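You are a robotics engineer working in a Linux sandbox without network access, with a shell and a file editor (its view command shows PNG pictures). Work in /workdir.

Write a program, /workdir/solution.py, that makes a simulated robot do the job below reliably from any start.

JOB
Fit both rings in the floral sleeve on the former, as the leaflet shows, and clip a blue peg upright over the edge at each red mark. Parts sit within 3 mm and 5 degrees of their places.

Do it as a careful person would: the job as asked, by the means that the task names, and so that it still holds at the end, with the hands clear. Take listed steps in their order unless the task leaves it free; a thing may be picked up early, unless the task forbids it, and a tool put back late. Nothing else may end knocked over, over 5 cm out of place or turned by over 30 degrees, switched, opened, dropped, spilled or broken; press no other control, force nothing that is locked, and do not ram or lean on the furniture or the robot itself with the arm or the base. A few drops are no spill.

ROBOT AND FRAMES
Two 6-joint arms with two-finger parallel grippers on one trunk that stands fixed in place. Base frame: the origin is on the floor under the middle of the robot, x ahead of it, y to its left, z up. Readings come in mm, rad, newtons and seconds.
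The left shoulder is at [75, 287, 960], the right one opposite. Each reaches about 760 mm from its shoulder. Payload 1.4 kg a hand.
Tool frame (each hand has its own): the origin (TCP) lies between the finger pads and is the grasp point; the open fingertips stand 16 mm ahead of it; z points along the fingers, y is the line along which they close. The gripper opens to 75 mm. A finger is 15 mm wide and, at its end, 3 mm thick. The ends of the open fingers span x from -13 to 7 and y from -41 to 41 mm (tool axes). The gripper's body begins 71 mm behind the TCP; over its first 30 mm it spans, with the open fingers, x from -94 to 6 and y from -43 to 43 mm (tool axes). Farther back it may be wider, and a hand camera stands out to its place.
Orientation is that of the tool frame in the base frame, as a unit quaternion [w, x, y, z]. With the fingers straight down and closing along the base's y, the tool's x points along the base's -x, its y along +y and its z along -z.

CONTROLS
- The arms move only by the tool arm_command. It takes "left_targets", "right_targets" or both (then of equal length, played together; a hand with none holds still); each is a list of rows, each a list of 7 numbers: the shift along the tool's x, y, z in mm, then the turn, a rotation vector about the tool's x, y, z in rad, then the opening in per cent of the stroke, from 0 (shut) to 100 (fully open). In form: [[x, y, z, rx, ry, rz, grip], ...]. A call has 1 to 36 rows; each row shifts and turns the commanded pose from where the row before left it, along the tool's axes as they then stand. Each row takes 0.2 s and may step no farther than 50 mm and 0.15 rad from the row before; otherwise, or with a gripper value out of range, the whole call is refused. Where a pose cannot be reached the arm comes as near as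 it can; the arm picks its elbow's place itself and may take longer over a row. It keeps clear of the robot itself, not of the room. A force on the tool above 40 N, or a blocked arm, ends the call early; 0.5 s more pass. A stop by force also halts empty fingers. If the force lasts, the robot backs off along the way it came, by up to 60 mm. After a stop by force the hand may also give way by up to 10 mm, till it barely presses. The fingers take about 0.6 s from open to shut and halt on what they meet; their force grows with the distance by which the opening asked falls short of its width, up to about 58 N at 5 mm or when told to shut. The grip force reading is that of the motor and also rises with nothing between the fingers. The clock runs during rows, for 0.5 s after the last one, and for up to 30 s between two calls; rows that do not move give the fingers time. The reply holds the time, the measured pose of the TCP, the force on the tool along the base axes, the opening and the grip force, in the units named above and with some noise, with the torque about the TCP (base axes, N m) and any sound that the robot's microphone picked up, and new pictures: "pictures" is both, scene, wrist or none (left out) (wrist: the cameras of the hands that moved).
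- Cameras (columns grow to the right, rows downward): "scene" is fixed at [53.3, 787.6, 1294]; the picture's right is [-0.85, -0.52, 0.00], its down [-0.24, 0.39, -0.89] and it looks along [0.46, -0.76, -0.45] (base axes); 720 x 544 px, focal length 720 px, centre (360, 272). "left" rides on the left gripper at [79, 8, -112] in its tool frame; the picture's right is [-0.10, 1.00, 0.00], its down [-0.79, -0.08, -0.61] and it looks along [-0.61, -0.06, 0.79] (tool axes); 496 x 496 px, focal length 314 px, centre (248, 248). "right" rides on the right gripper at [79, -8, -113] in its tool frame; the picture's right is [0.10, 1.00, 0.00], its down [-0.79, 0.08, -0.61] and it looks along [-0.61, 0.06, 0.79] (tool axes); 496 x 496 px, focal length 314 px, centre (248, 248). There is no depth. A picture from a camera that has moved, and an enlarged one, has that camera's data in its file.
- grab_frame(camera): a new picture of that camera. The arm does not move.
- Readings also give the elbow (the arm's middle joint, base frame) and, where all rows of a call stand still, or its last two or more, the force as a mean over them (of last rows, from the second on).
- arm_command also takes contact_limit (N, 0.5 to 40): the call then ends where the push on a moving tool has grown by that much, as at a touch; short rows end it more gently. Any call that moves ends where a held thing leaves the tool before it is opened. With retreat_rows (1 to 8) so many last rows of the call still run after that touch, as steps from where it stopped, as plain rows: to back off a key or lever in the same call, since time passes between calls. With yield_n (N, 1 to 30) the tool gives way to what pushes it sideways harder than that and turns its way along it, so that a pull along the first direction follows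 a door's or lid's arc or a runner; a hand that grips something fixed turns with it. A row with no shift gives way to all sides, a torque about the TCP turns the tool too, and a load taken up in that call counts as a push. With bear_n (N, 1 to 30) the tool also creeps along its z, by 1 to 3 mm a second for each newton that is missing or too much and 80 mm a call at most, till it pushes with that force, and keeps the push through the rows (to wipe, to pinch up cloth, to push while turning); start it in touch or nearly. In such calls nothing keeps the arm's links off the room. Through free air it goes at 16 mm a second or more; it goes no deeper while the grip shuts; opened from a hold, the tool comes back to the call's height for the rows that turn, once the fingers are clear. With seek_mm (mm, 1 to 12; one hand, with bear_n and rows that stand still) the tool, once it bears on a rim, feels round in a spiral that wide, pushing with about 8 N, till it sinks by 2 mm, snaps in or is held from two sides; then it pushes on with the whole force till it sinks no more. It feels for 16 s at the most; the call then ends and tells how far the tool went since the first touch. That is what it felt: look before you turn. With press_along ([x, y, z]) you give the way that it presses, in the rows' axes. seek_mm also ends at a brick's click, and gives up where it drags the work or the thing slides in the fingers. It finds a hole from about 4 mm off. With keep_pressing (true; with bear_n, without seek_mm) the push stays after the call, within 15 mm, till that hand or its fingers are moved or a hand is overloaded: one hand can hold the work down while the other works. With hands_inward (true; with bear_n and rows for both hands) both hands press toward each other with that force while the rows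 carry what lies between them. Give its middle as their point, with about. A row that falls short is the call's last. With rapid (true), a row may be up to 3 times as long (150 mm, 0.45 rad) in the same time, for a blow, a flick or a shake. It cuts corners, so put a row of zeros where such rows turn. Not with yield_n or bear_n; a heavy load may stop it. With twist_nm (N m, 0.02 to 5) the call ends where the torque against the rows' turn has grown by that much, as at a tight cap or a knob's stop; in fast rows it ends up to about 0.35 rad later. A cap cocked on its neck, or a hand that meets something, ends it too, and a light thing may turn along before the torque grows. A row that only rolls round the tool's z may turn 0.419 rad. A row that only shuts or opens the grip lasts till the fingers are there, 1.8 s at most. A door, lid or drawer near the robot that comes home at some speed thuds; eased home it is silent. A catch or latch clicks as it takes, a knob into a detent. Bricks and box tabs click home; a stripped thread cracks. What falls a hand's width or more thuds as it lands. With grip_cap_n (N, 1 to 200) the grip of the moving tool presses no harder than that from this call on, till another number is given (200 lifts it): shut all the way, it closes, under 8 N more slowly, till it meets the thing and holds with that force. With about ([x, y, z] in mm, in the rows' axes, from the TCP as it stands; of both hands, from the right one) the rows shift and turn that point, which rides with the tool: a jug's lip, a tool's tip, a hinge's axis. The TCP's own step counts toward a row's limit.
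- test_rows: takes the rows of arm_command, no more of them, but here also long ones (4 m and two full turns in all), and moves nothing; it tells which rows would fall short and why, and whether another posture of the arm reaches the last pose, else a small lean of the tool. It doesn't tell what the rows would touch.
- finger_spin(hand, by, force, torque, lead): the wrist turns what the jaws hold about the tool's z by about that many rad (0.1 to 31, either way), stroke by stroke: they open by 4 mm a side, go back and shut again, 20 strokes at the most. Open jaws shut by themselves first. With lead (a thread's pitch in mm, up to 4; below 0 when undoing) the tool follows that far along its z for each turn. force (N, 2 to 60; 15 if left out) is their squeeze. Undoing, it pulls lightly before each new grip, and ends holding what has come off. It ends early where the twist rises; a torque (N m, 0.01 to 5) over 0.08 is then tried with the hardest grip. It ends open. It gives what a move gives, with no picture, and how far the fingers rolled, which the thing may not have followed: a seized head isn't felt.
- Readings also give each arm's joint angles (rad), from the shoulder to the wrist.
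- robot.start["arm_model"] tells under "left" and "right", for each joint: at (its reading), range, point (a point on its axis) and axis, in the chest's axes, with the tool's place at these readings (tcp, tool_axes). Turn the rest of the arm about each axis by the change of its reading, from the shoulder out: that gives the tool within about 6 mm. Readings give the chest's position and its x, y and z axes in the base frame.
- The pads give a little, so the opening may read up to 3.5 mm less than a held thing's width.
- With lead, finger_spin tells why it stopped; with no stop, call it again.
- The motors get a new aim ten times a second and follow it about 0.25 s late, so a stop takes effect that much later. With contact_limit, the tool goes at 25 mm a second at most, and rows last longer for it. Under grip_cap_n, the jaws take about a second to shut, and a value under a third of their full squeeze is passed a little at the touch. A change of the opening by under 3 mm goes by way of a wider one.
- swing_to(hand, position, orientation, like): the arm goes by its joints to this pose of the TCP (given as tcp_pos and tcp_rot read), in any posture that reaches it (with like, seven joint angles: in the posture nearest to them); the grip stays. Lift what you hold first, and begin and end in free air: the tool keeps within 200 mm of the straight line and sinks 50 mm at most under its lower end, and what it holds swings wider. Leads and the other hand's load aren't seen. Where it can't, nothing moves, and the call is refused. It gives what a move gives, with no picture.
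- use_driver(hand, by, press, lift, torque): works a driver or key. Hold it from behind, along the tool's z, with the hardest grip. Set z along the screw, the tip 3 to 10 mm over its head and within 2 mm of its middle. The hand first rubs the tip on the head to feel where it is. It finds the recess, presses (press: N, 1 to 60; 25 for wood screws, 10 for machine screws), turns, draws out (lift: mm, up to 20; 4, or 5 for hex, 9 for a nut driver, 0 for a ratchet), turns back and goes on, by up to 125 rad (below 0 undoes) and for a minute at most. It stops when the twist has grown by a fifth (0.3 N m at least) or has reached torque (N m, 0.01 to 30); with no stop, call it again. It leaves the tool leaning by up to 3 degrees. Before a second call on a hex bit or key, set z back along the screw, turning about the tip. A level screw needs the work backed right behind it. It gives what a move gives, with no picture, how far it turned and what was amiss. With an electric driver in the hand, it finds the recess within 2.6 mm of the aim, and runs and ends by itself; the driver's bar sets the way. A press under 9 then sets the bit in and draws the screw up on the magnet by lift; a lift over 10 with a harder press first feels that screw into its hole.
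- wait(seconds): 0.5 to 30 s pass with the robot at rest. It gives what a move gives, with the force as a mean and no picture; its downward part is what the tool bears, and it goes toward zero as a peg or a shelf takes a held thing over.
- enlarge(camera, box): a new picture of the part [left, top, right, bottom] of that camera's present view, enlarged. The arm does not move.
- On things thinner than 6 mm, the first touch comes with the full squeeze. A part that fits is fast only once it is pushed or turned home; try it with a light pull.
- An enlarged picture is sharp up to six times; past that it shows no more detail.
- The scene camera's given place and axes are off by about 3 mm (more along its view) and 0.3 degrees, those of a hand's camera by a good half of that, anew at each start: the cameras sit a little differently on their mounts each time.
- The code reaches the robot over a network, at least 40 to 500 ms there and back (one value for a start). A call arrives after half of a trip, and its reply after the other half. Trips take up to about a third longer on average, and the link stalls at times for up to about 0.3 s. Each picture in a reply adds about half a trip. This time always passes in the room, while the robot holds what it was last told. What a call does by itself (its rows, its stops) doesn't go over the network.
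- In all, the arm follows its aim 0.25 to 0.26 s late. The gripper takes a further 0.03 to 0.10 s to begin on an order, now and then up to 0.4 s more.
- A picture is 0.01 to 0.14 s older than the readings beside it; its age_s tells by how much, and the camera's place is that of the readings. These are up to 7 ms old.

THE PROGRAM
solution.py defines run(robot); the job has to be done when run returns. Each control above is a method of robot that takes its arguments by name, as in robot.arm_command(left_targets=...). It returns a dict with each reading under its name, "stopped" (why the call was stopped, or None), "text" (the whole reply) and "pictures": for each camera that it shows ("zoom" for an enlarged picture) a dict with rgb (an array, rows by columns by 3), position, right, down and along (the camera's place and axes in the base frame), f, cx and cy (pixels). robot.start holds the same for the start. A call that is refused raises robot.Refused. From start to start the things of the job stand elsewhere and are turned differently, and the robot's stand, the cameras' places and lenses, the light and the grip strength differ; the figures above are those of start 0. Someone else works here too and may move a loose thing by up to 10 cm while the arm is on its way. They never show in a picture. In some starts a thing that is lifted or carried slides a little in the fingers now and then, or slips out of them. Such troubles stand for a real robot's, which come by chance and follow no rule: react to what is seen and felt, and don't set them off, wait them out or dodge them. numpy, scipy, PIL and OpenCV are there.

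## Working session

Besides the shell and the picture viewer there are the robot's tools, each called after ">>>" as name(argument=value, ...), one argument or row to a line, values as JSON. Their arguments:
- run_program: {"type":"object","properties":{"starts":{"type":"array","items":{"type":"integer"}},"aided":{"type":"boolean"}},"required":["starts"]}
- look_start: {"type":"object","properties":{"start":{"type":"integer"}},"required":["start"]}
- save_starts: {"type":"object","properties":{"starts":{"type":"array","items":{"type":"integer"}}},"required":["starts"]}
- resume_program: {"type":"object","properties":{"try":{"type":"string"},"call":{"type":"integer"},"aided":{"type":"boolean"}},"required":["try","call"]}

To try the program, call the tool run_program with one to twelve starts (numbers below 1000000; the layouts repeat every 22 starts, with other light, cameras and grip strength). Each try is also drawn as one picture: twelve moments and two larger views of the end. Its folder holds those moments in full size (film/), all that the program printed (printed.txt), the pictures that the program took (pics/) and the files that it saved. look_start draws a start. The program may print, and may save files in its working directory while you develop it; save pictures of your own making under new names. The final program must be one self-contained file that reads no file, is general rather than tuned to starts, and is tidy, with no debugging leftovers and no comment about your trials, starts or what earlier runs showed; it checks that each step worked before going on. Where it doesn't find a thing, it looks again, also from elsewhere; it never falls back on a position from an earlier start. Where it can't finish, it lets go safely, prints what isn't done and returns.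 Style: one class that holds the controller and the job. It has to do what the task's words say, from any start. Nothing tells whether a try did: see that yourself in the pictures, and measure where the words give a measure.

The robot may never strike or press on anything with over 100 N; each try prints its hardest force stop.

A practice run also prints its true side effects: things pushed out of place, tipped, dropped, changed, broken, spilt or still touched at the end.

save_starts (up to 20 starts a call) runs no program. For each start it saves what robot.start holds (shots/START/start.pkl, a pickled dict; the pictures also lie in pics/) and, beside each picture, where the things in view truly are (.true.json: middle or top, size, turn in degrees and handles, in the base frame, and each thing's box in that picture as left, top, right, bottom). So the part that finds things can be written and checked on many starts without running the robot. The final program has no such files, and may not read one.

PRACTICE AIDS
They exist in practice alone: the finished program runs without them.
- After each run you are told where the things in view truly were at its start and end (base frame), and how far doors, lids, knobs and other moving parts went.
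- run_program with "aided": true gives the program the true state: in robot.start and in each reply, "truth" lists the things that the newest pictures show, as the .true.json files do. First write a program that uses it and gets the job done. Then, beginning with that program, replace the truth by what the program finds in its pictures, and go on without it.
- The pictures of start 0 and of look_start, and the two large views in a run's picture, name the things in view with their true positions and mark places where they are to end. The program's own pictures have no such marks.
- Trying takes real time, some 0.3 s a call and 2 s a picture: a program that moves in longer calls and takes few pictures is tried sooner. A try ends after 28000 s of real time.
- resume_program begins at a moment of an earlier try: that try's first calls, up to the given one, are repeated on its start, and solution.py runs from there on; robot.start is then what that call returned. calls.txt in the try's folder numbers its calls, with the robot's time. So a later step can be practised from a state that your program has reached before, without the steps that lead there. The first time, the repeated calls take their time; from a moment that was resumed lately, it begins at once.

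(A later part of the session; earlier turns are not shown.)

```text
truly, at the end (base frame, mm): plain ring middle [635.0, -9.0, 775.0], turned -142.0 degrees; floral sleeve middle [634.0, -8.0, 833.0], turned -131.0 degrees; spoked ring middle [635.0, -10.0, 889.0], turned -90.0 degrees; blue peg middle [576.0, -60.0, 911.0], turned -45.0 degrees; blue peg middle [708.0, -36.0, 910.0], turned 94.0 degrees; blue peg middle [622.0, 68.0, 907.0], turned 148.0 degrees; blue peg middle [462.0, -239.0, 809.0], turned 180.0 degrees; blue peg middle [675.0, 58.0, 910.0], turned 107.0 degrees; blue peg middle [709.0, 17.0, 910.0], turned 119.0 degrees; blue peg middle [674.0, -77.0, 910.0], turned 102.0 degrees; blue peg middle [622.0, -86.0, 909.0], turned 40.0 degrees; blue peg middle [557.0, -9.0, 912.0], turned -103.0 degrees; blue peg lever middle [623.0, 60.0, 904.0], turned to 12.3 degrees (shut 0.0, open 15.0); blue peg lever middle [565.0, -9.0, 909.0], turned to 10.2 degrees (shut 0.0, open 15.0); blue peg lever middle [455.0, -239.0, 806.0], turned to 8.6 degrees (shut 0.0, open 15.0); blue peg lever middle [624.0, -79.0, 906.0], turned to 9.2 degrees (shut 0.0, open 15.0)
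truly, parts that move: blue peg lever turns from 0 (shut) to 15 (open) degrees: 9.7 at the start, 9.5 to 9.7 on the way, 9.5 at the end; blue peg lever turns from 0 (shut) to 15 (open) degrees: 9.7 at the start, 9.5 to 9.7 on the way, 9.5 at the end; blue peg lever turns from 0 (shut) to 15 (open) degrees: 9.7 at the start, 9.5 to 9.7 on the way, 9.5 at the end; blue peg lever turns from 0 (shut) to 15 (open) degrees: 9.7 at the start, 9.5 to 9.7 on the way, 9.5 at the end; blue peg lever turns from 0 (shut) to 15 (open) degrees: 9.7 at the start, 9.5 to 9.7 on the way, 9.5 at the end; blue peg lever turns from 0 (shut) to 15 (open) degrees: 9.7 at the start, 9.6 to 9.7 on the way, 9.6 at the end; blue peg lever turns from 0 (shut) to 15 (open) degrees: 9.7 at the start, 9.5 to 9.7 on the way, 9.5 at the end; blue peg lever turns from 0 (shut) to 15 (open) degrees: 9.7 at the start, 9.6 to 9.7 on the way, 9.6 at the end
clip_peg: the peg is not seen in the fingers
clip_peg: the peg is not seen in the fingers
clip_peg: the peg is not seen in the fingers
clip_peg: the peg is not seen in the fingers
The job is given up.
Not done: the sleeve is not in its place; the peg at mark 5 sits amiss; the peg at mark 6 sits amiss; the peg at mark 8 sits amiss; the peg at mark 1 sits amiss; the peg at mark 2 sits amiss; mark 3 has no peg; mark 4 has no peg.

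start 16: the program ran to its end; ended at 510 s after 318 calls; force stops 0; side effects: none; picture: runs/024_start16/film.png
truly, at the start (base frame, mm): plain ring middle [579.0, 385.0, 767.0], turned -90.0 degrees; floral sleeve middle [779.0, 231.0, 807.0], turned -98.0 degrees; spoked ring middle [679.0, -200.0, 773.0], turned -90.0 degrees; blue peg middle [512.0, -96.0, 806.0], turned 0.0 degrees; blue peg middle [512.0, -127.0, 806.0], turned 0.0 degrees; blue peg middle [512.0, -158.0, 806.0], turned 0.0 degrees; blue peg middle [512.0, -189.0, 806.0], turned 0.0 degrees; blue peg middle [512.0, -220.0, 806.0], turned 0.0 degrees; blue peg middle [512.0, -251.0, 806.0], turned 0.0 degrees; blue peg middle [512.0, -282.0, 806.0], turned 0.0 degrees; blue peg middle [512.0, -313.0, 806.0], turned 0.0 degrees; blue peg middle [512.0, -344.0, 806.0], turned 0.0 degrees; blue peg lever middle [504.0, -344.0, 803.0], turned to 9.7 degrees (shut 0.0, open 15.0); blue peg lever middle [504.0, -96.0, 803.0], turned to 9.7 degrees (shut 0.0, open 15.0); blue peg lever middle [504.0, -313.0, 803.0], turned to 9.7 degrees (shut 0.0, open 15.0); blue peg lever middle [504.0, -127.0, 803.0], turned to 9.7 degrees (shut 0.0, open 15.0)
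truly, at the end (base frame, mm): floral sleeve middle [682.0, 40.0, 829.0], turned 50.0 degrees; spoked ring middle [683.0, 41.0, 888.0], turned 99.0 degrees; blue peg middle [733.0, 98.0, 909.0], turned 4.0 degrees; blue peg middle [512.0, -127.0, 808.0], turned 0.0 degrees; blue peg middle [512.0, -158.0, 808.0], turned 0.0 degrees; blue peg middle [512.0, -189.0, 808.0], turned 0.0 degrees; blue peg middle [512.0, -220.0, 808.0], turned 0.0 degrees; blue peg middle [512.0, -250.0, 807.0], turned -87.0 degrees; blue peg middle [512.0, -289.0, 806.0], turned 89.0 degrees; blue peg middle [683.0, 118.0, 907.0], turned 23.0 degrees; blue peg middle [759.0, 53.0, 907.0], turned -48.0 degrees; blue peg lever middle [683.0, 110.0, 904.0], turned to 9.4 degrees (shut 0.0, open 15.0); blue peg lever middle [504.0, -250.0, 804.0], turned to 9.1 degrees (shut 0.0, open 15.0); blue peg lever middle [504.0, -288.0, 804.0], turned to 9.5 degrees (shut 0.0, open 15.0); blue peg lever middle [504.0, -220.0, 805.0], turned to 9.0 degrees (shut 0.0, open 15.0); blue peg lever middle [504.0, -189.0, 805.0], turned to 9.0 degrees (shut 0.0, open 15.0)
truly, parts that move: blue peg lever turns from 0 (shut) to 15 (open) degrees: 9.7 at the start, 9.5 to 9.7 on the way, 9.5 at the end; blue peg lever turns from 0 (shut) to 15 (open) degrees: 9.7 at the start, 9.5 to 9.7 on the way, 9.5 at the end; blue peg lever turns from 0 (shut) to 15 (open) degrees: 9.7 at the start, 9.5 to 9.7 on the way, 9.5 at the end; blue peg lever turns from 0 (shut) to 15 (open) degrees: 9.7 at the start, 9.5 to 9.7 on the way, 9.5 at the end; blue peg lever turns from 0 (shut) to 15 (open) degrees: 9.7 at the start, 9.5 to 9.7 on the way, 9.5 at the end; blue peg lever turns from 0 (shut) to 15 (open) degrees: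 9.7 at the start, 9.5 to 9.7 on the way, 9.5 at the end; blue peg lever turns from 0 (shut) to 15 (open) degrees: 9.7 at the start, 9.6 to 9.7 on the way, 9.6 at the end; blue peg lever turns from 0 (shut) to 15 (open) degrees: 9.7 at the start, 9.6 to 9.7 on the way, 9.6 at the end
clip_peg: the fingers missed the peg
clip_peg: the fingers missed the peg
clip_peg: the fingers missed the peg
clip_peg: the fingers missed the peg
The job is given up.
Not done: the peg at mark 6 sits amiss; mark 1 has no peg; mark 2 has no peg; mark 3 has no peg; mark 4 has no peg; mark 8 has no peg; mark 9 has no peg.

start 3: the program ran to its end; ended at 311 s after 263 calls; force stops 0; side effects: none; picture: runs/024_start3/film.png
truly, at the start (base frame, mm): plain ring middle [429.0, 235.0, 767.0], turned -90.0 degrees; floral sleeve middle [534.0, 80.0, 807.0], turned -90.0 degrees; spoked ring middle [529.0, -350.0, 773.0], turned -90.0 degrees; blue peg middle [362.0, -246.0, 806.0], turned 0.0 degrees; blue peg middle [362.0, -277.0, 806.0], turned 0.0 degrees; blue peg middle [362.0, -308.0, 806.0], turned 0.0 degrees; blue peg middle [362.0, -339.0, 806.0], turned 0.0 degrees; blue peg middle [362.0, -370.0, 806.0], turned 0.0 degrees; blue peg middle [362.0, -401.0, 806.0], turned 0.0 degrees; blue peg middle [362.0, -432.0, 806.0], turned 0.0 degrees; blue peg middle [362.0, -463.0, 806.0], turned 0.0 degrees; blue peg middle [362.0, -494.0, 806.0], turned 0.0 degrees; blue peg lever middle [354.0, -339.0, 803.0], turned to 9.7 degrees (shut 0.0, open 15.0); blue peg lever middle [354.0, -308.0, 803.0], turned to 9.7 degrees (shut 0.0, open 15.0); blue peg lever middle [354.0, -370.0, 803.0], turned to 9.7 degrees (shut 0.0, open 15.0); blue peg lever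 middle [354.0, -277.0, 803.0], turned to 9.7 degrees (shut 0.0, open 15.0)
truly, at the end (base frame, mm): plain ring middle [535.0, -108.0, 775.0], turned 134.0 degrees; floral sleeve middle [527.0, -97.0, 833.0], turned 124.0 degrees; spoked ring middle [527.0, -93.0, 858.0], turned 178.0 degrees; blue peg middle [362.0, -246.0, 807.0], turned 0.0 degrees; blue peg middle [362.0, -277.0, 807.0], turned 0.0 degrees; blue peg middle [362.0, -308.0, 807.0], turned 0.0 degrees; blue peg middle [362.0, -339.0, 807.0], turned 0.0 degrees; blue peg middle [362.0, -370.0, 807.0], turned 0.0 degrees; blue peg middle [362.0, -401.0, 807.0], turned 0.0 degrees; blue peg middle [362.0, -432.0, 807.0], turned 0.0 degrees; blue peg middle [362.0, -463.0, 807.0], turned 0.0 degrees; blue peg lever middle [354.0, -339.0, 804.0], turned to 9.2 degrees (shut 0.0, open 15.0); blue peg lever middle [354.0, -370.0, 804.0], turned to 9.2 degrees (shut 0.0, open 15.0); blue peg lever middle [354.0, -308.0, 804.0], turned to 9.2 degrees (shut 0.0, open 15.0); blue peg lever middle [354.0, -401.0, 804.0], turned to 9.2 degrees (shut 0.0, open 15.0); blue peg lever middle [354.0, -277.0, 804.0], turned to 9.2 degrees (shut 0.0, open 15.0)
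truly, parts that move: blue peg lever turns from 0 (shut) to 15 (open) degrees: 9.7 at the start, 9.6 to 9.7 on the way, 9.6 at the end; blue peg lever turns from 0 (shut) to 15 (open) degrees: 9.7 at the start, 9.6 to 9.7 on the way, 9.6 at the end; blue peg lever turns from 0 (shut) to 15 (open) degrees: 9.7 at the start, 9.6 to 9.7 on the way, 9.6 at the end; blue peg lever turns from 0 (shut) to 15 (open) degrees: 9.7 at the start, 9.5 to 9.7 on the way, 9.5 at the end; blue peg lever turns from 0 (shut) to 15 (open) degrees: 9.7 at the start, 9.5 to 9.7 on the way, 9.5 at the end; blue peg lever turns from 0 (shut) to 15 (open) degrees: 9.6 at the start, 9.6 to 9.6 on the way, 9.6 at the end; blue peg lever turns from 0 (shut) to 15 (open) degrees: 9.5 at the start, 9.2 to 9.5 on the way, 9.2 at the end; blue peg lever turns from 0 (shut) to 15 (open) degrees: 9.5 at the start, 9.2 to 9.5 on the way, 9.2 at the end
fit_sleeve: the sleeve is not in its place
fit_sleeve: the sleeve is not in its place
clip_peg: a peg does not line up
clip_peg: the spoked ring has left its seat
clip_peg: a peg is not in its place
clip_peg: a peg is not in its place
The job is given up.
Not done: the sleeve is not in its place; the spoked ring is not in its place; mark 1 has no peg; mark 2 has no peg; mark 3 has no peg; mark 4 has no peg; mark 6 has no peg; mark 7 has no peg; mark 8 has no peg; mark 9 has no peg.

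start 8: the program crashed; ended at 42 s after 25 calls; force stops 0; side effects: pg plain is still touched; pg plain does not stay where it was left; picture: runs/024_start8/film.png
truly, at the start (base frame, mm): plain ring middle [579.0, 285.0, 767.0], turned -90.0 degrees; floral sleeve middle [678.0, 117.0, 807.0], turned -90.0 degrees; spoked ring middle [679.0, -300.0, 773.0], turned -90.0 degrees; blue peg middle [512.0, -227.0, 806.0], turned 0.0 degrees; blue peg middle [512.0, -258.0, 806.0], turned 0.0 degrees; blue peg middle [512.0, -289.0, 806.0], turned 0.0 degrees; blue peg middle [512.0, -320.0, 806.0], turned 0.0 degrees; blue peg middle [512.0, -351.0, 806.0], turned 0.0 degrees; blue peg middle [512.0, -382.0, 806.0], turned 0.0 degrees; blue peg middle [512.0, -413.0, 806.0], turned 0.0 degrees; blue peg middle [512.0, -444.0, 806.0], turned 0.0 degrees; blue peg lever middle [504.0, -444.0, 803.0], turned to 9.7 degrees (shut 0.0, open 15.0); blue peg lever middle [504.0, -413.0, 803.0], turned to 9.7 degrees (shut 0.0, open 15.0); blue peg lever middle [504.0, -382.0, 803.0], turned to 9.7 degrees (shut 0.0, open 15.0); blue peg lever middle [504.0, -351.0, 803.0], turned to 9.7 degrees (shut 0.0, open 15.0); blue peg lever middle [504.0, -196.0, 803.0], turned to 9.7 degrees (shut 0.0, open 15.0)
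truly, at the end (base frame, mm): plain ring middle [685.0, -53.0, 790.0], turned -144.0 degrees; floral sleeve middle [678.0, 117.0, 807.0], turned -90.0 degrees; spoked ring middle [679.0, -300.0, 773.0], turned -90.0 degrees; blue peg middle [512.0, -196.0, 806.0], turned 0.0 degrees; blue peg middle [512.0, -227.0, 806.0], turned 0.0 degrees; blue peg middle [512.0, -258.0, 806.0], turned 0.0 degrees; blue peg middle [512.0, -289.0, 806.0], turned 0.0 degrees; blue peg middle [512.0, -320.0, 806.0], turned 0.0 degrees; blue peg middle [512.0, -351.0, 806.0], turned 0.0 degrees; blue peg middle [512.0, -382.0, 806.0], turned 0.0 degrees; blue peg middle [512.0, -413.0, 806.0], turned 0.0 degrees; blue peg middle [512.0, -444.0, 806.0], turned 0.0 degrees; pegging board middle [629.0, -60.0, 766.0], turned -90.0 degrees; shade former middle [684.0, -60.0, 820.0], turned -90.0 degrees; blue peg lever middle [504.0, -196.0, 803.0], turned to 9.7 degrees (shut 0.0, open 15.0); blue peg lever middle [504.0, -227.0, 803.0], turned to 9.7 degrees (shut 0.0, open 15.0)
truly, parts that move: blue peg lever turns from 0 (shut) to 15 (open) degrees: 9.7 at the start, 9.7 to 9.7 on the way, 9.7 at the end; blue peg lever turns from 0 (shut) to 15 (open) degrees: 9.7 at the start, 9.7 to 9.7 on the way, 9.7 at the end; blue peg lever turns from 0 (shut) to 15 (open) degrees: 9.7 at the start, 9.7 to 9.7 on the way, 9.7 at the end; blue peg lever turns from 0 (shut) to 15 (open) degrees: 9.7 at the start, 9.7 to 9.7 on the way, 9.7 at the end; blue peg lever turns from 0 (shut) to 15 (open) degrees: 9.7 at the start, 9.7 to 9.7 on the way, 9.7 at the end; blue peg lever turns from 0 (shut) to 15 (open) degrees: 9.7 at the start, 9.7 to 9.7 on the way, 9.7 at the end; blue peg lever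 turns from 0 (shut) to 15 (open) degrees: 9.7 at the start, 9.7 to 9.7 on the way, 9.7 at the end; blue peg lever turns from 0 (shut) to 15 (open) degrees: 9.7 at the start, 9.7 to 9.7 on the way, 9.7 at the end
Traceback (most recent call last):
  File "solution.py", line 1858, in run
    j.run()
    ~~~~~^^
  File "solution.py", line 1760, in run
    self.attempt(*step)
    ~~~~~~~~~~~~^^^^^^^
  File "solution.py", line 1726, in attempt
    return step(*arguments)
  File "solution.py", line 1368, in fit_plain_ring
    self.lower_round(hand, heading, STEP_TOP + 7.5)
    ~~~~~~~~~~~~~~~~^^^^^^^^^^^^^^^^^^^^^^^^^^^^^^^
  File "solution.py", line 1336, in lower_round
    self.line_up(hand, stage, spread([1.0, 1.0, 2], [0.9, 0.9, 5]), Z * 60, 260)
    ~~~~~~~~~~~~^^^^^^^^^^^^^^^^^^^^^^^^^^^^^^^^^^^^^^^^^^^^^^^^^^^^^^^^^^^^^^^^
  File "solution.py", line 1312, in line_up
    self.watch(hand, point, size, own=attempt % 3 == 0)
    ~~~~~~~~~~^^^^^^^^^^^^^^^^^^^^^^^^^^^^^^^^^^^^^^^^^
  File "solution.py", line 1273, in watch
    self.look(eye, *((None, None) if eye == hand else (point, size)))
    ~~~~~~~~~^^^^^^^^^^^^^^^^^^^^^^^^^^^^^^^^^^^^^^^^^^^^^^^^^^^^^^^^
  File "solution.py", line 1063, in look
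    self.track(holder, hand, result)
    ~~~~~~~~~~^^^^^^^^^^^^^^^^^^^^^^
  File "solution.py", line 1083, in track
    self.debug_look(hand, result.view, best, load)
    ~~~~~~~~~~~~~~~^^^^^^^^^^^^^^^^^^^^^^^^^^^^^^^
  File "solution.py", line 1785, in _debug_look
    for p,h in zip(result.edges.pixel.round().astype(int),result.edges.hit): im[p[1],p[0]]=((0,255,0) if load is None else (255,255,0)) if h else (255,0,255)
                                                                             ~~^^^^^^^^^^^
IndexError: index 502 is out of bounds for axis 1 with size 496

start 9: the program crashed; ended at 110 s after 71 calls; force stops 0; side effects: pg sleeve is still touched; picture: runs/024_start9/film.png
truly, at the start (base frame, mm): plain ring middle [479.0, 235.0, 767.0], turned -90.0 degrees; floral sleeve middle [584.0, 80.0, 807.0], turned -90.0 degrees; spoked ring middle [579.0, -350.0, 773.0], turned -90.0 degrees; blue peg middle [412.0, -246.0, 806.0], turned 0.0 degrees; blue peg middle [412.0, -277.0, 806.0], turned 0.0 degrees; blue peg middle [412.0, -308.0, 806.0], turned 0.0 degrees; blue peg middle [412.0, -370.0, 806.0], turned 0.0 degrees; blue peg middle [412.0, -432.0, 806.0], turned 0.0 degrees; blue peg middle [412.0, -463.0, 806.0], turned 0.0 degrees; blue peg middle [412.0, -494.0, 806.0], turned 0.0 degrees; blue peg lever middle [404.0, -494.0, 803.0], turned to 9.7 degrees (shut 0.0, open 15.0); blue peg lever middle [404.0, -463.0, 803.0], turned to 9.7 degrees (shut 0.0, open 15.0); blue peg lever middle [404.0, -432.0, 803.0], turned to 9.7 degrees (shut 0.0, open 15.0); blue peg lever middle [404.0, -401.0, 803.0], turned to 9.7 degrees (shut 0.0, open 15.0); blue peg lever middle [404.0, -370.0, 803.0], turned to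 9.7 degrees (shut 0.0, open 15.0); blue peg lever middle [404.0, -339.0, 803.0], turned to 9.7 degrees (shut 0.0, open 15.0)
truly, at the end (base frame, mm): plain ring middle [584.0, -111.0, 775.0], turned -138.0 degrees; floral sleeve middle [566.0, -94.0, 938.0], turned -124.0 degrees; spoked ring middle [579.0, -350.0, 773.0], turned -90.0 degrees; blue peg middle [412.0, -246.0, 806.0], turned 0.0 degrees; blue peg middle [412.0, -277.0, 806.0], turned 0.0 degrees; blue peg middle [412.0, -308.0, 806.0], turned 0.0 degrees; blue peg middle [412.0, -339.0, 806.0], turned 0.0 degrees; blue peg middle [412.0, -370.0, 806.0], turned 0.0 degrees; blue peg middle [412.0, -401.0, 806.0], turned 0.0 degrees; blue peg middle [412.0, -432.0, 806.0], turned 0.0 degrees; blue peg middle [412.0, -463.0, 806.0], turned 0.0 degrees; blue peg middle [412.0, -494.0, 806.0], turned 0.0 degrees; blue peg lever middle [404.0, -246.0, 804.0], turned to 9.4 degrees (shut 0.0, open 15.0); blue peg lever middle [404.0, -277.0, 804.0], turned to 9.4 degrees (shut 0.0, open 15.0); shade former middle [584.0, -110.0, 820.0], turned -90.0 degrees; blue peg lever middle [404.0, -308.0, 804.0], turned to 9.4 degrees (shut 0.0, open 15.0)
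truly, parts that move: blue peg lever turns from 0 (shut) to 15 (open) degrees: 9.7 at the start, 9.7 to 9.7 on the way, 9.7 at the end; blue peg lever turns from 0 (shut) to 15 (open) degrees: 9.7 at the start, 9.7 to 9.7 on the way, 9.7 at the end; blue peg lever turns from 0 (shut) to 15 (open) degrees: 9.7 at the start, 9.7 to 9.7 on the way, 9.7 at the end; blue peg lever turns from 0 (shut) to 15 (open) degrees: 9.7 at the start, 9.7 to 9.7 on the way, 9.7 at the end; blue peg lever turns from 0 (shut) to 15 (open) degrees: 9.7 at the start, 9.7 to 9.7 on the way, 9.7 at the end; blue peg lever turns from 0 (shut) to 15 (open) degrees: 9.7 at the start, 9.7 to 9.7 on the way, 9.7 at the end; blue peg lever turns from 0 (shut) to 15 (open) degrees: 9.7 at the start, 9.7 to 9.7 on the way, 9.7 at the end; blue peg lever turns from 0 (shut) to 15 (open) degrees: 9.7 at the start, 9.5 to 9.7 on the way, 9.5 at the end
Traceback (most recent call last):
  File "solution.py", line 1858, in run
    j.run()
    ~~~~~^^
  File "solution.py", line 1760, in run
    self.attempt(*step)
    ~~~~~~~~~~~~^^^^^^^
  File "solution.py", line 1726, in attempt
    return step(*arguments)
  File "solution.py", line 1385, in fit_sleeve
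    self.lower_round(hand, heading, LEDGE + 9)
    ~~~~~~~~~~~~~~~~^^^^^^^^^^^^^^^^^^^^^^^^^^
  File "solution.py", line 1334, in lower_round
    self.watch(hand, Z * 150, 420)
    ~~~~~~~~~~^^^^^^^^^^^^^^^^^^^^
  File "solution.py", line 1273, in watch
    self.look(eye, *((None, None) if eye == hand else (point, size)))
    ~~~~~~~~~^^^^^^^^^^^^^^^^^^^^^^^^^^^^^^^^^^^^^^^^^^^^^^^^^^^^^^^^
  File "solution.py", line 1063, in look
    self.track(holder, hand, result)
    ~~~~~~~~~~^^^^^^^^^^^^^^^^^^^^^^
  File "solution.py", line 1083, in track
    self.debug_look(hand, result.view, best, load)
    ~~~~~~~~~~~~~~~^^^^^^^^^^^^^^^^^^^^^^^^^^^^^^^
  File "solution.py", line 1785, in _debug_look
    for p,h in zip(result.edges.pixel.round().astype(int),result.edges.hit): im[p[1],p[0]]=((0,255,0) if load is None else (255,255,0)) if h else (255,0,255)
                                                                             ~~^^^^^^^^^^^
IndexError: index 496 is out of bounds for axis 1 with size 496

start 11: the program ran to its end; ended at 102 s after 79 calls; force stops 0; side effects: none; picture: runs/024_start11/film.png
truly, at the start (base frame, mm): plain ring middle [579.0, 385.0, 767.0], turned -90.0 degrees; floral sleeve middle [684.0, 230.0, 807.0], turned -90.0 degrees; spoked ring middle [679.0, -200.0, 773.0], turned -90.0 degrees; blue peg middle [512.0, -96.0, 806.0], turned 0.0 degrees; blue peg middle [512.0, -127.0, 806.0], turned 0.0 degrees; blue peg middle [512.0, -158.0, 806.0], turned 0.0 degrees; blue peg middle [512.0, -189.0, 806.0], turned 0.0 degrees; blue peg middle [512.0, -220.0, 806.0], turned 0.0 degrees; blue peg middle [512.0, -251.0, 806.0], turned 0.0 degrees; blue peg middle [512.0, -282.0, 806.0], turned 0.0 degrees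; blue peg middle [512.0, -313.0, 806.0], turned 0.0 degrees; blue peg middle [512.0, -344.0, 806.0], turned 0.0 degrees; blue peg lever middle [504.0, -96.0, 803.0], turned to 9.7 degrees (shut 0.0, open 15.0); blue peg lever middle [504.0, -127.0, 803.0], turned to 9.7 degrees (shut 0.0, open 15.0); blue peg lever middle [504.0, -344.0, 803.0], turned to 9.7 degrees (shut 0.0, open 15.0); blue peg lever middle [504.0, -313.0, 803.0], turned to 9.7 degrees (shut 0.0, open 15.0)
truly, at the end (base frame, mm): floral sleeve middle [687.0, 39.0, 829.0], turned -126.0 degrees; spoked ring middle [679.0, -200.0, 773.0], turned -90.0 degrees; blue peg middle [512.0, -96.0, 806.0], turned 0.0 degrees; blue peg middle [512.0, -127.0, 806.0], turned 0.0 degrees; blue peg middle [512.0, -158.0, 806.0], turned 0.0 degrees; blue peg middle [512.0, -189.0, 806.0], turned 0.0 degrees; blue peg middle [512.0, -220.0, 806.0], turned 0.0 degrees; blue peg middle [512.0, -251.0, 806.0], turned 0.0 degrees; blue peg middle [512.0, -282.0, 806.0], turned 0.0 degrees; blue peg middle [512.0, -313.0, 806.0], turned 0.0 degrees; blue peg middle [512.0, -344.0, 806.0], turned 0.0 degrees; blue peg lever middle [504.0, -251.0, 803.0], turned to 9.6 degrees (shut 0.0, open 15.0); blue peg lever middle [504.0, -282.0, 803.0], turned to 9.6 degrees (shut 0.0, open 15.0); blue peg lever middle [504.0, -220.0, 803.0], turned to 9.6 degrees (shut 0.0, open 15.0); blue peg lever middle [504.0, -313.0, 803.0], turned to 9.6 degrees (shut 0.0, open 15.0); blue peg lever middle [504.0, -189.0, 803.0], turned to 9.6 degrees (shut 0.0, open 15.0)
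truly, parts that move: blue peg lever turns from 0 (shut) to 15 (open) degrees: 9.7 at the start, 9.6 to 9.7 on the way, 9.6 at the end; blue peg lever turns from 0 (shut) to 15 (open) degrees: 9.7 at the start, 9.6 to 9.7 on the way, 9.6 at the end; blue peg lever turns from 0 (shut) to 15 (open) degrees: 9.7 at the start, 9.7 to 9.7 on the way, 9.7 at the end; blue peg lever turns from 0 (shut) to 15 (open) degrees: 9.7 at the start, 9.6 to 9.7 on the way, 9.6 at the end; blue peg lever turns from 0 (shut) to 15 (open) degrees: 9.7 at the start, 9.6 to 9.7 on the way, 9.6 at the end; blue peg lever turns from 0 (shut) to 15 (open) degrees: 9.7 at the start, 9.6 to 9.7 on the way, 9.6 at the end; blue peg lever turns from 0 (shut) to 15 (open) degrees: 9.7 at the start, 9.6 to 9.7 on the way, 9.6 at the end; blue peg lever turns from 0 (shut) to 15 (open) degrees: 9.7 at the start, 9.6 to 9.7 on the way, 9.6 at the end
fit_spoked_ring: the spoked ring cannot be brought to the former
fit_spoked_ring: the spoked ring cannot be brought to the former
fit_spoked_ring: the spoked ring cannot be brought to the former
fit_spoked_ring: the spoked ring cannot be brought to the former
The job is given up.
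Not done: the spoked ring is not in its place; mark 1 has no peg; mark 2 has no peg; mark 3 has no peg; mark 4 has no peg; mark 5 has no peg; mark 6 has no peg; mark 7 has no peg; mark 8 has no peg; mark 9 has no peg.
```

```bash
cd /workdir; for s in 4 1 13 17 14 2 16; do echo "== $s $(grep VARIANT runs/024_start$s/log.txt | cut -d' ' -f3-)"; python3 - $s <<'E'
import re,sys
out=[];on=False
for l in open(f'/workdir/runs/024_start{sys.argv[1]}/log.txt'):
    m=re.search(r'##### (\w+) ?(\w*)',l)
    if m:
        on=m[1] in('turn_former','clip_peg')
        if on: out.append('|'+m[1][0]+m[2][0])
    m=re.search(r'placed sleeve \[(.*?)\]',l)
    if m and on: out.append('%.1f'%float(m[1].split()[2]))
print(' '.join(out))
E
done; grep -h eased runs/024_start14/log.txt | head -9 | cut -d' ' -f2- | tr '\n' ';'
```

```text
== 4 VARIANT 4.85 1
|tr 0.6 |cr 0.0 |tl 0.4 |cr 0.4 |cr -0.7 |tr 0.6 |cr 0.9 |tl 0.9 |cr 1.3 |cr 1.2 |tr 1.4 |cr 1.9 |tl 2.0 |cr 2.5 2.9 |cr 3.4 3.6
== 1 VARIANT 3 1
|tr -0.3 |cr -0.1 0.0 |tl -0.0 |cr 0.2 0.2 |cr 0.2 |tr 0.8 |cr 0.6 |tl 0.8 |cr 0.9 |cr 1.4 |tr 1.9 |cr 2.4 |tl 2.4 |cr 3.2 |cr 3.4 3.6
== 13 VARIANT 3 1
|tr 0.5 |cr 0.6 0.6 |tl 0.1 |cr 0.4 |cr 0.5 |tr 0.7 |cr 0.7 |tl 0.3 |cr 1.3 1.2 |cr 1.1 |tr 1.5 |cr 1.6 |tl 1.4 |cr 2.2 |cr 2.3 2.2
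== 17 VARIANT 3 1
|tr 0.7 |cr 0.7 |tl 0.4 |cr 0.9 |cr 0.7 |tr 0.9 |cr 0.8 |tl 0.8 |cr 1.1 |cr 1.4 |tr 2.0 |cr 2.4 |tl 2.4 |cr 2.8 |cr 2.8 2.6
== 14 VARIANT 3 1
|tr 0.4 |cr 0.1 -0.0 |tl -0.1 |cr 0.6 |cr -0.1 |tr 0.7 |cr 0.8 1.0 |tl 0.9 |cr 1.4 |cr 1.4 |tr 2.1 |cr 2.4 |tl 2.4 |cr 3.0 |cr 3.1 3.3
== 2 VARIANT 1 1
|tr 0.6 |cr 0.3 |tl 0.3 |cl 0.3 -0.6 -0.8 |cr -0.6 |tr -0.6 |cr -1.2 -1.1 |tl -0.1 |cl 0.8 |cr 2.1 |tr 2.7 |cr 2.9 |tl 2.6 |cl 2.9 3.9
== 16 VARIANT 1 1
|tr 0.3 |cr -0.1 -0.1 |tl 0.0 |cl 0.1 -0.5 -0.5 |cr 0.3 |tr 0.6 |cr 0.5
t180] eased 5.8 17.2;t182] eased 8.0 9.6;t183] eased 8.1 5.0;t199] eased 5.9 16.6;t200] eased 7.7 9.8;t201] eased 8.0 5.2;t270] eased 6.6 16.4;t271] eased 7.7 7.1;t273] eased 8.4 5.6;
```

```bash
cd /workdir && ls && wc -l vis.py arm.py kit.py core.py job.py pegs.py dev.py && ls runs | tail -30
```

```text
arm.py
base.py
build.py
core.py
couple.py
creep.py
creep2.py
dbg.py
dev.py
dry.py
dry1.py
e5.py
e6.py
e7.py
e8.py
ea.py
eb.py
em.py
exp1.py
exp2.py
exp3.py
exp4.py
fing.py
fing2.py
fing3.py
fing4.py
fm.pkl
fm.py
fm2.py
fr.py
gauge.py
geo.py
j.py
job.py
kin.py
kit.py
leaf.py
lib.py
log.txt
m0.png
m1.png
m1.py
m2.py
m3.py
m4.py
m5.py
m6.py
mm.py
mont.py
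montf.py
old
old2
old3
old4
pegm.py
pegs.py
pegz.py
pics
plot.py
reach.py
reach2.py
reach3.py
replay.py
runs
sa.py
shots
solution.py
solution_018.py
stalk.py
start0
summ.py
sv.py
t1.py
t2.py
t3.py
t4.py
turnreach.py
vis.py
  500 vis.py
   66 arm.py
  131 kit.py
  403 core.py
  335 job.py
  332 pegs.py
   79 dev.py
 1846 total
012_start10
013_start4
014_start4
015_start4
016_start4
017_start4
018_start0
018_start4
019_start0
020_start0
021_start0
021_start1
021_start2
021_start3
021_start4
021_start9
022_start0
023_start0
024_start0
024_start1
024_start11
024_start13
024_start14
024_start16
024_start17
024_start2
024_start3
024_start4
024_start8
024_start9
```

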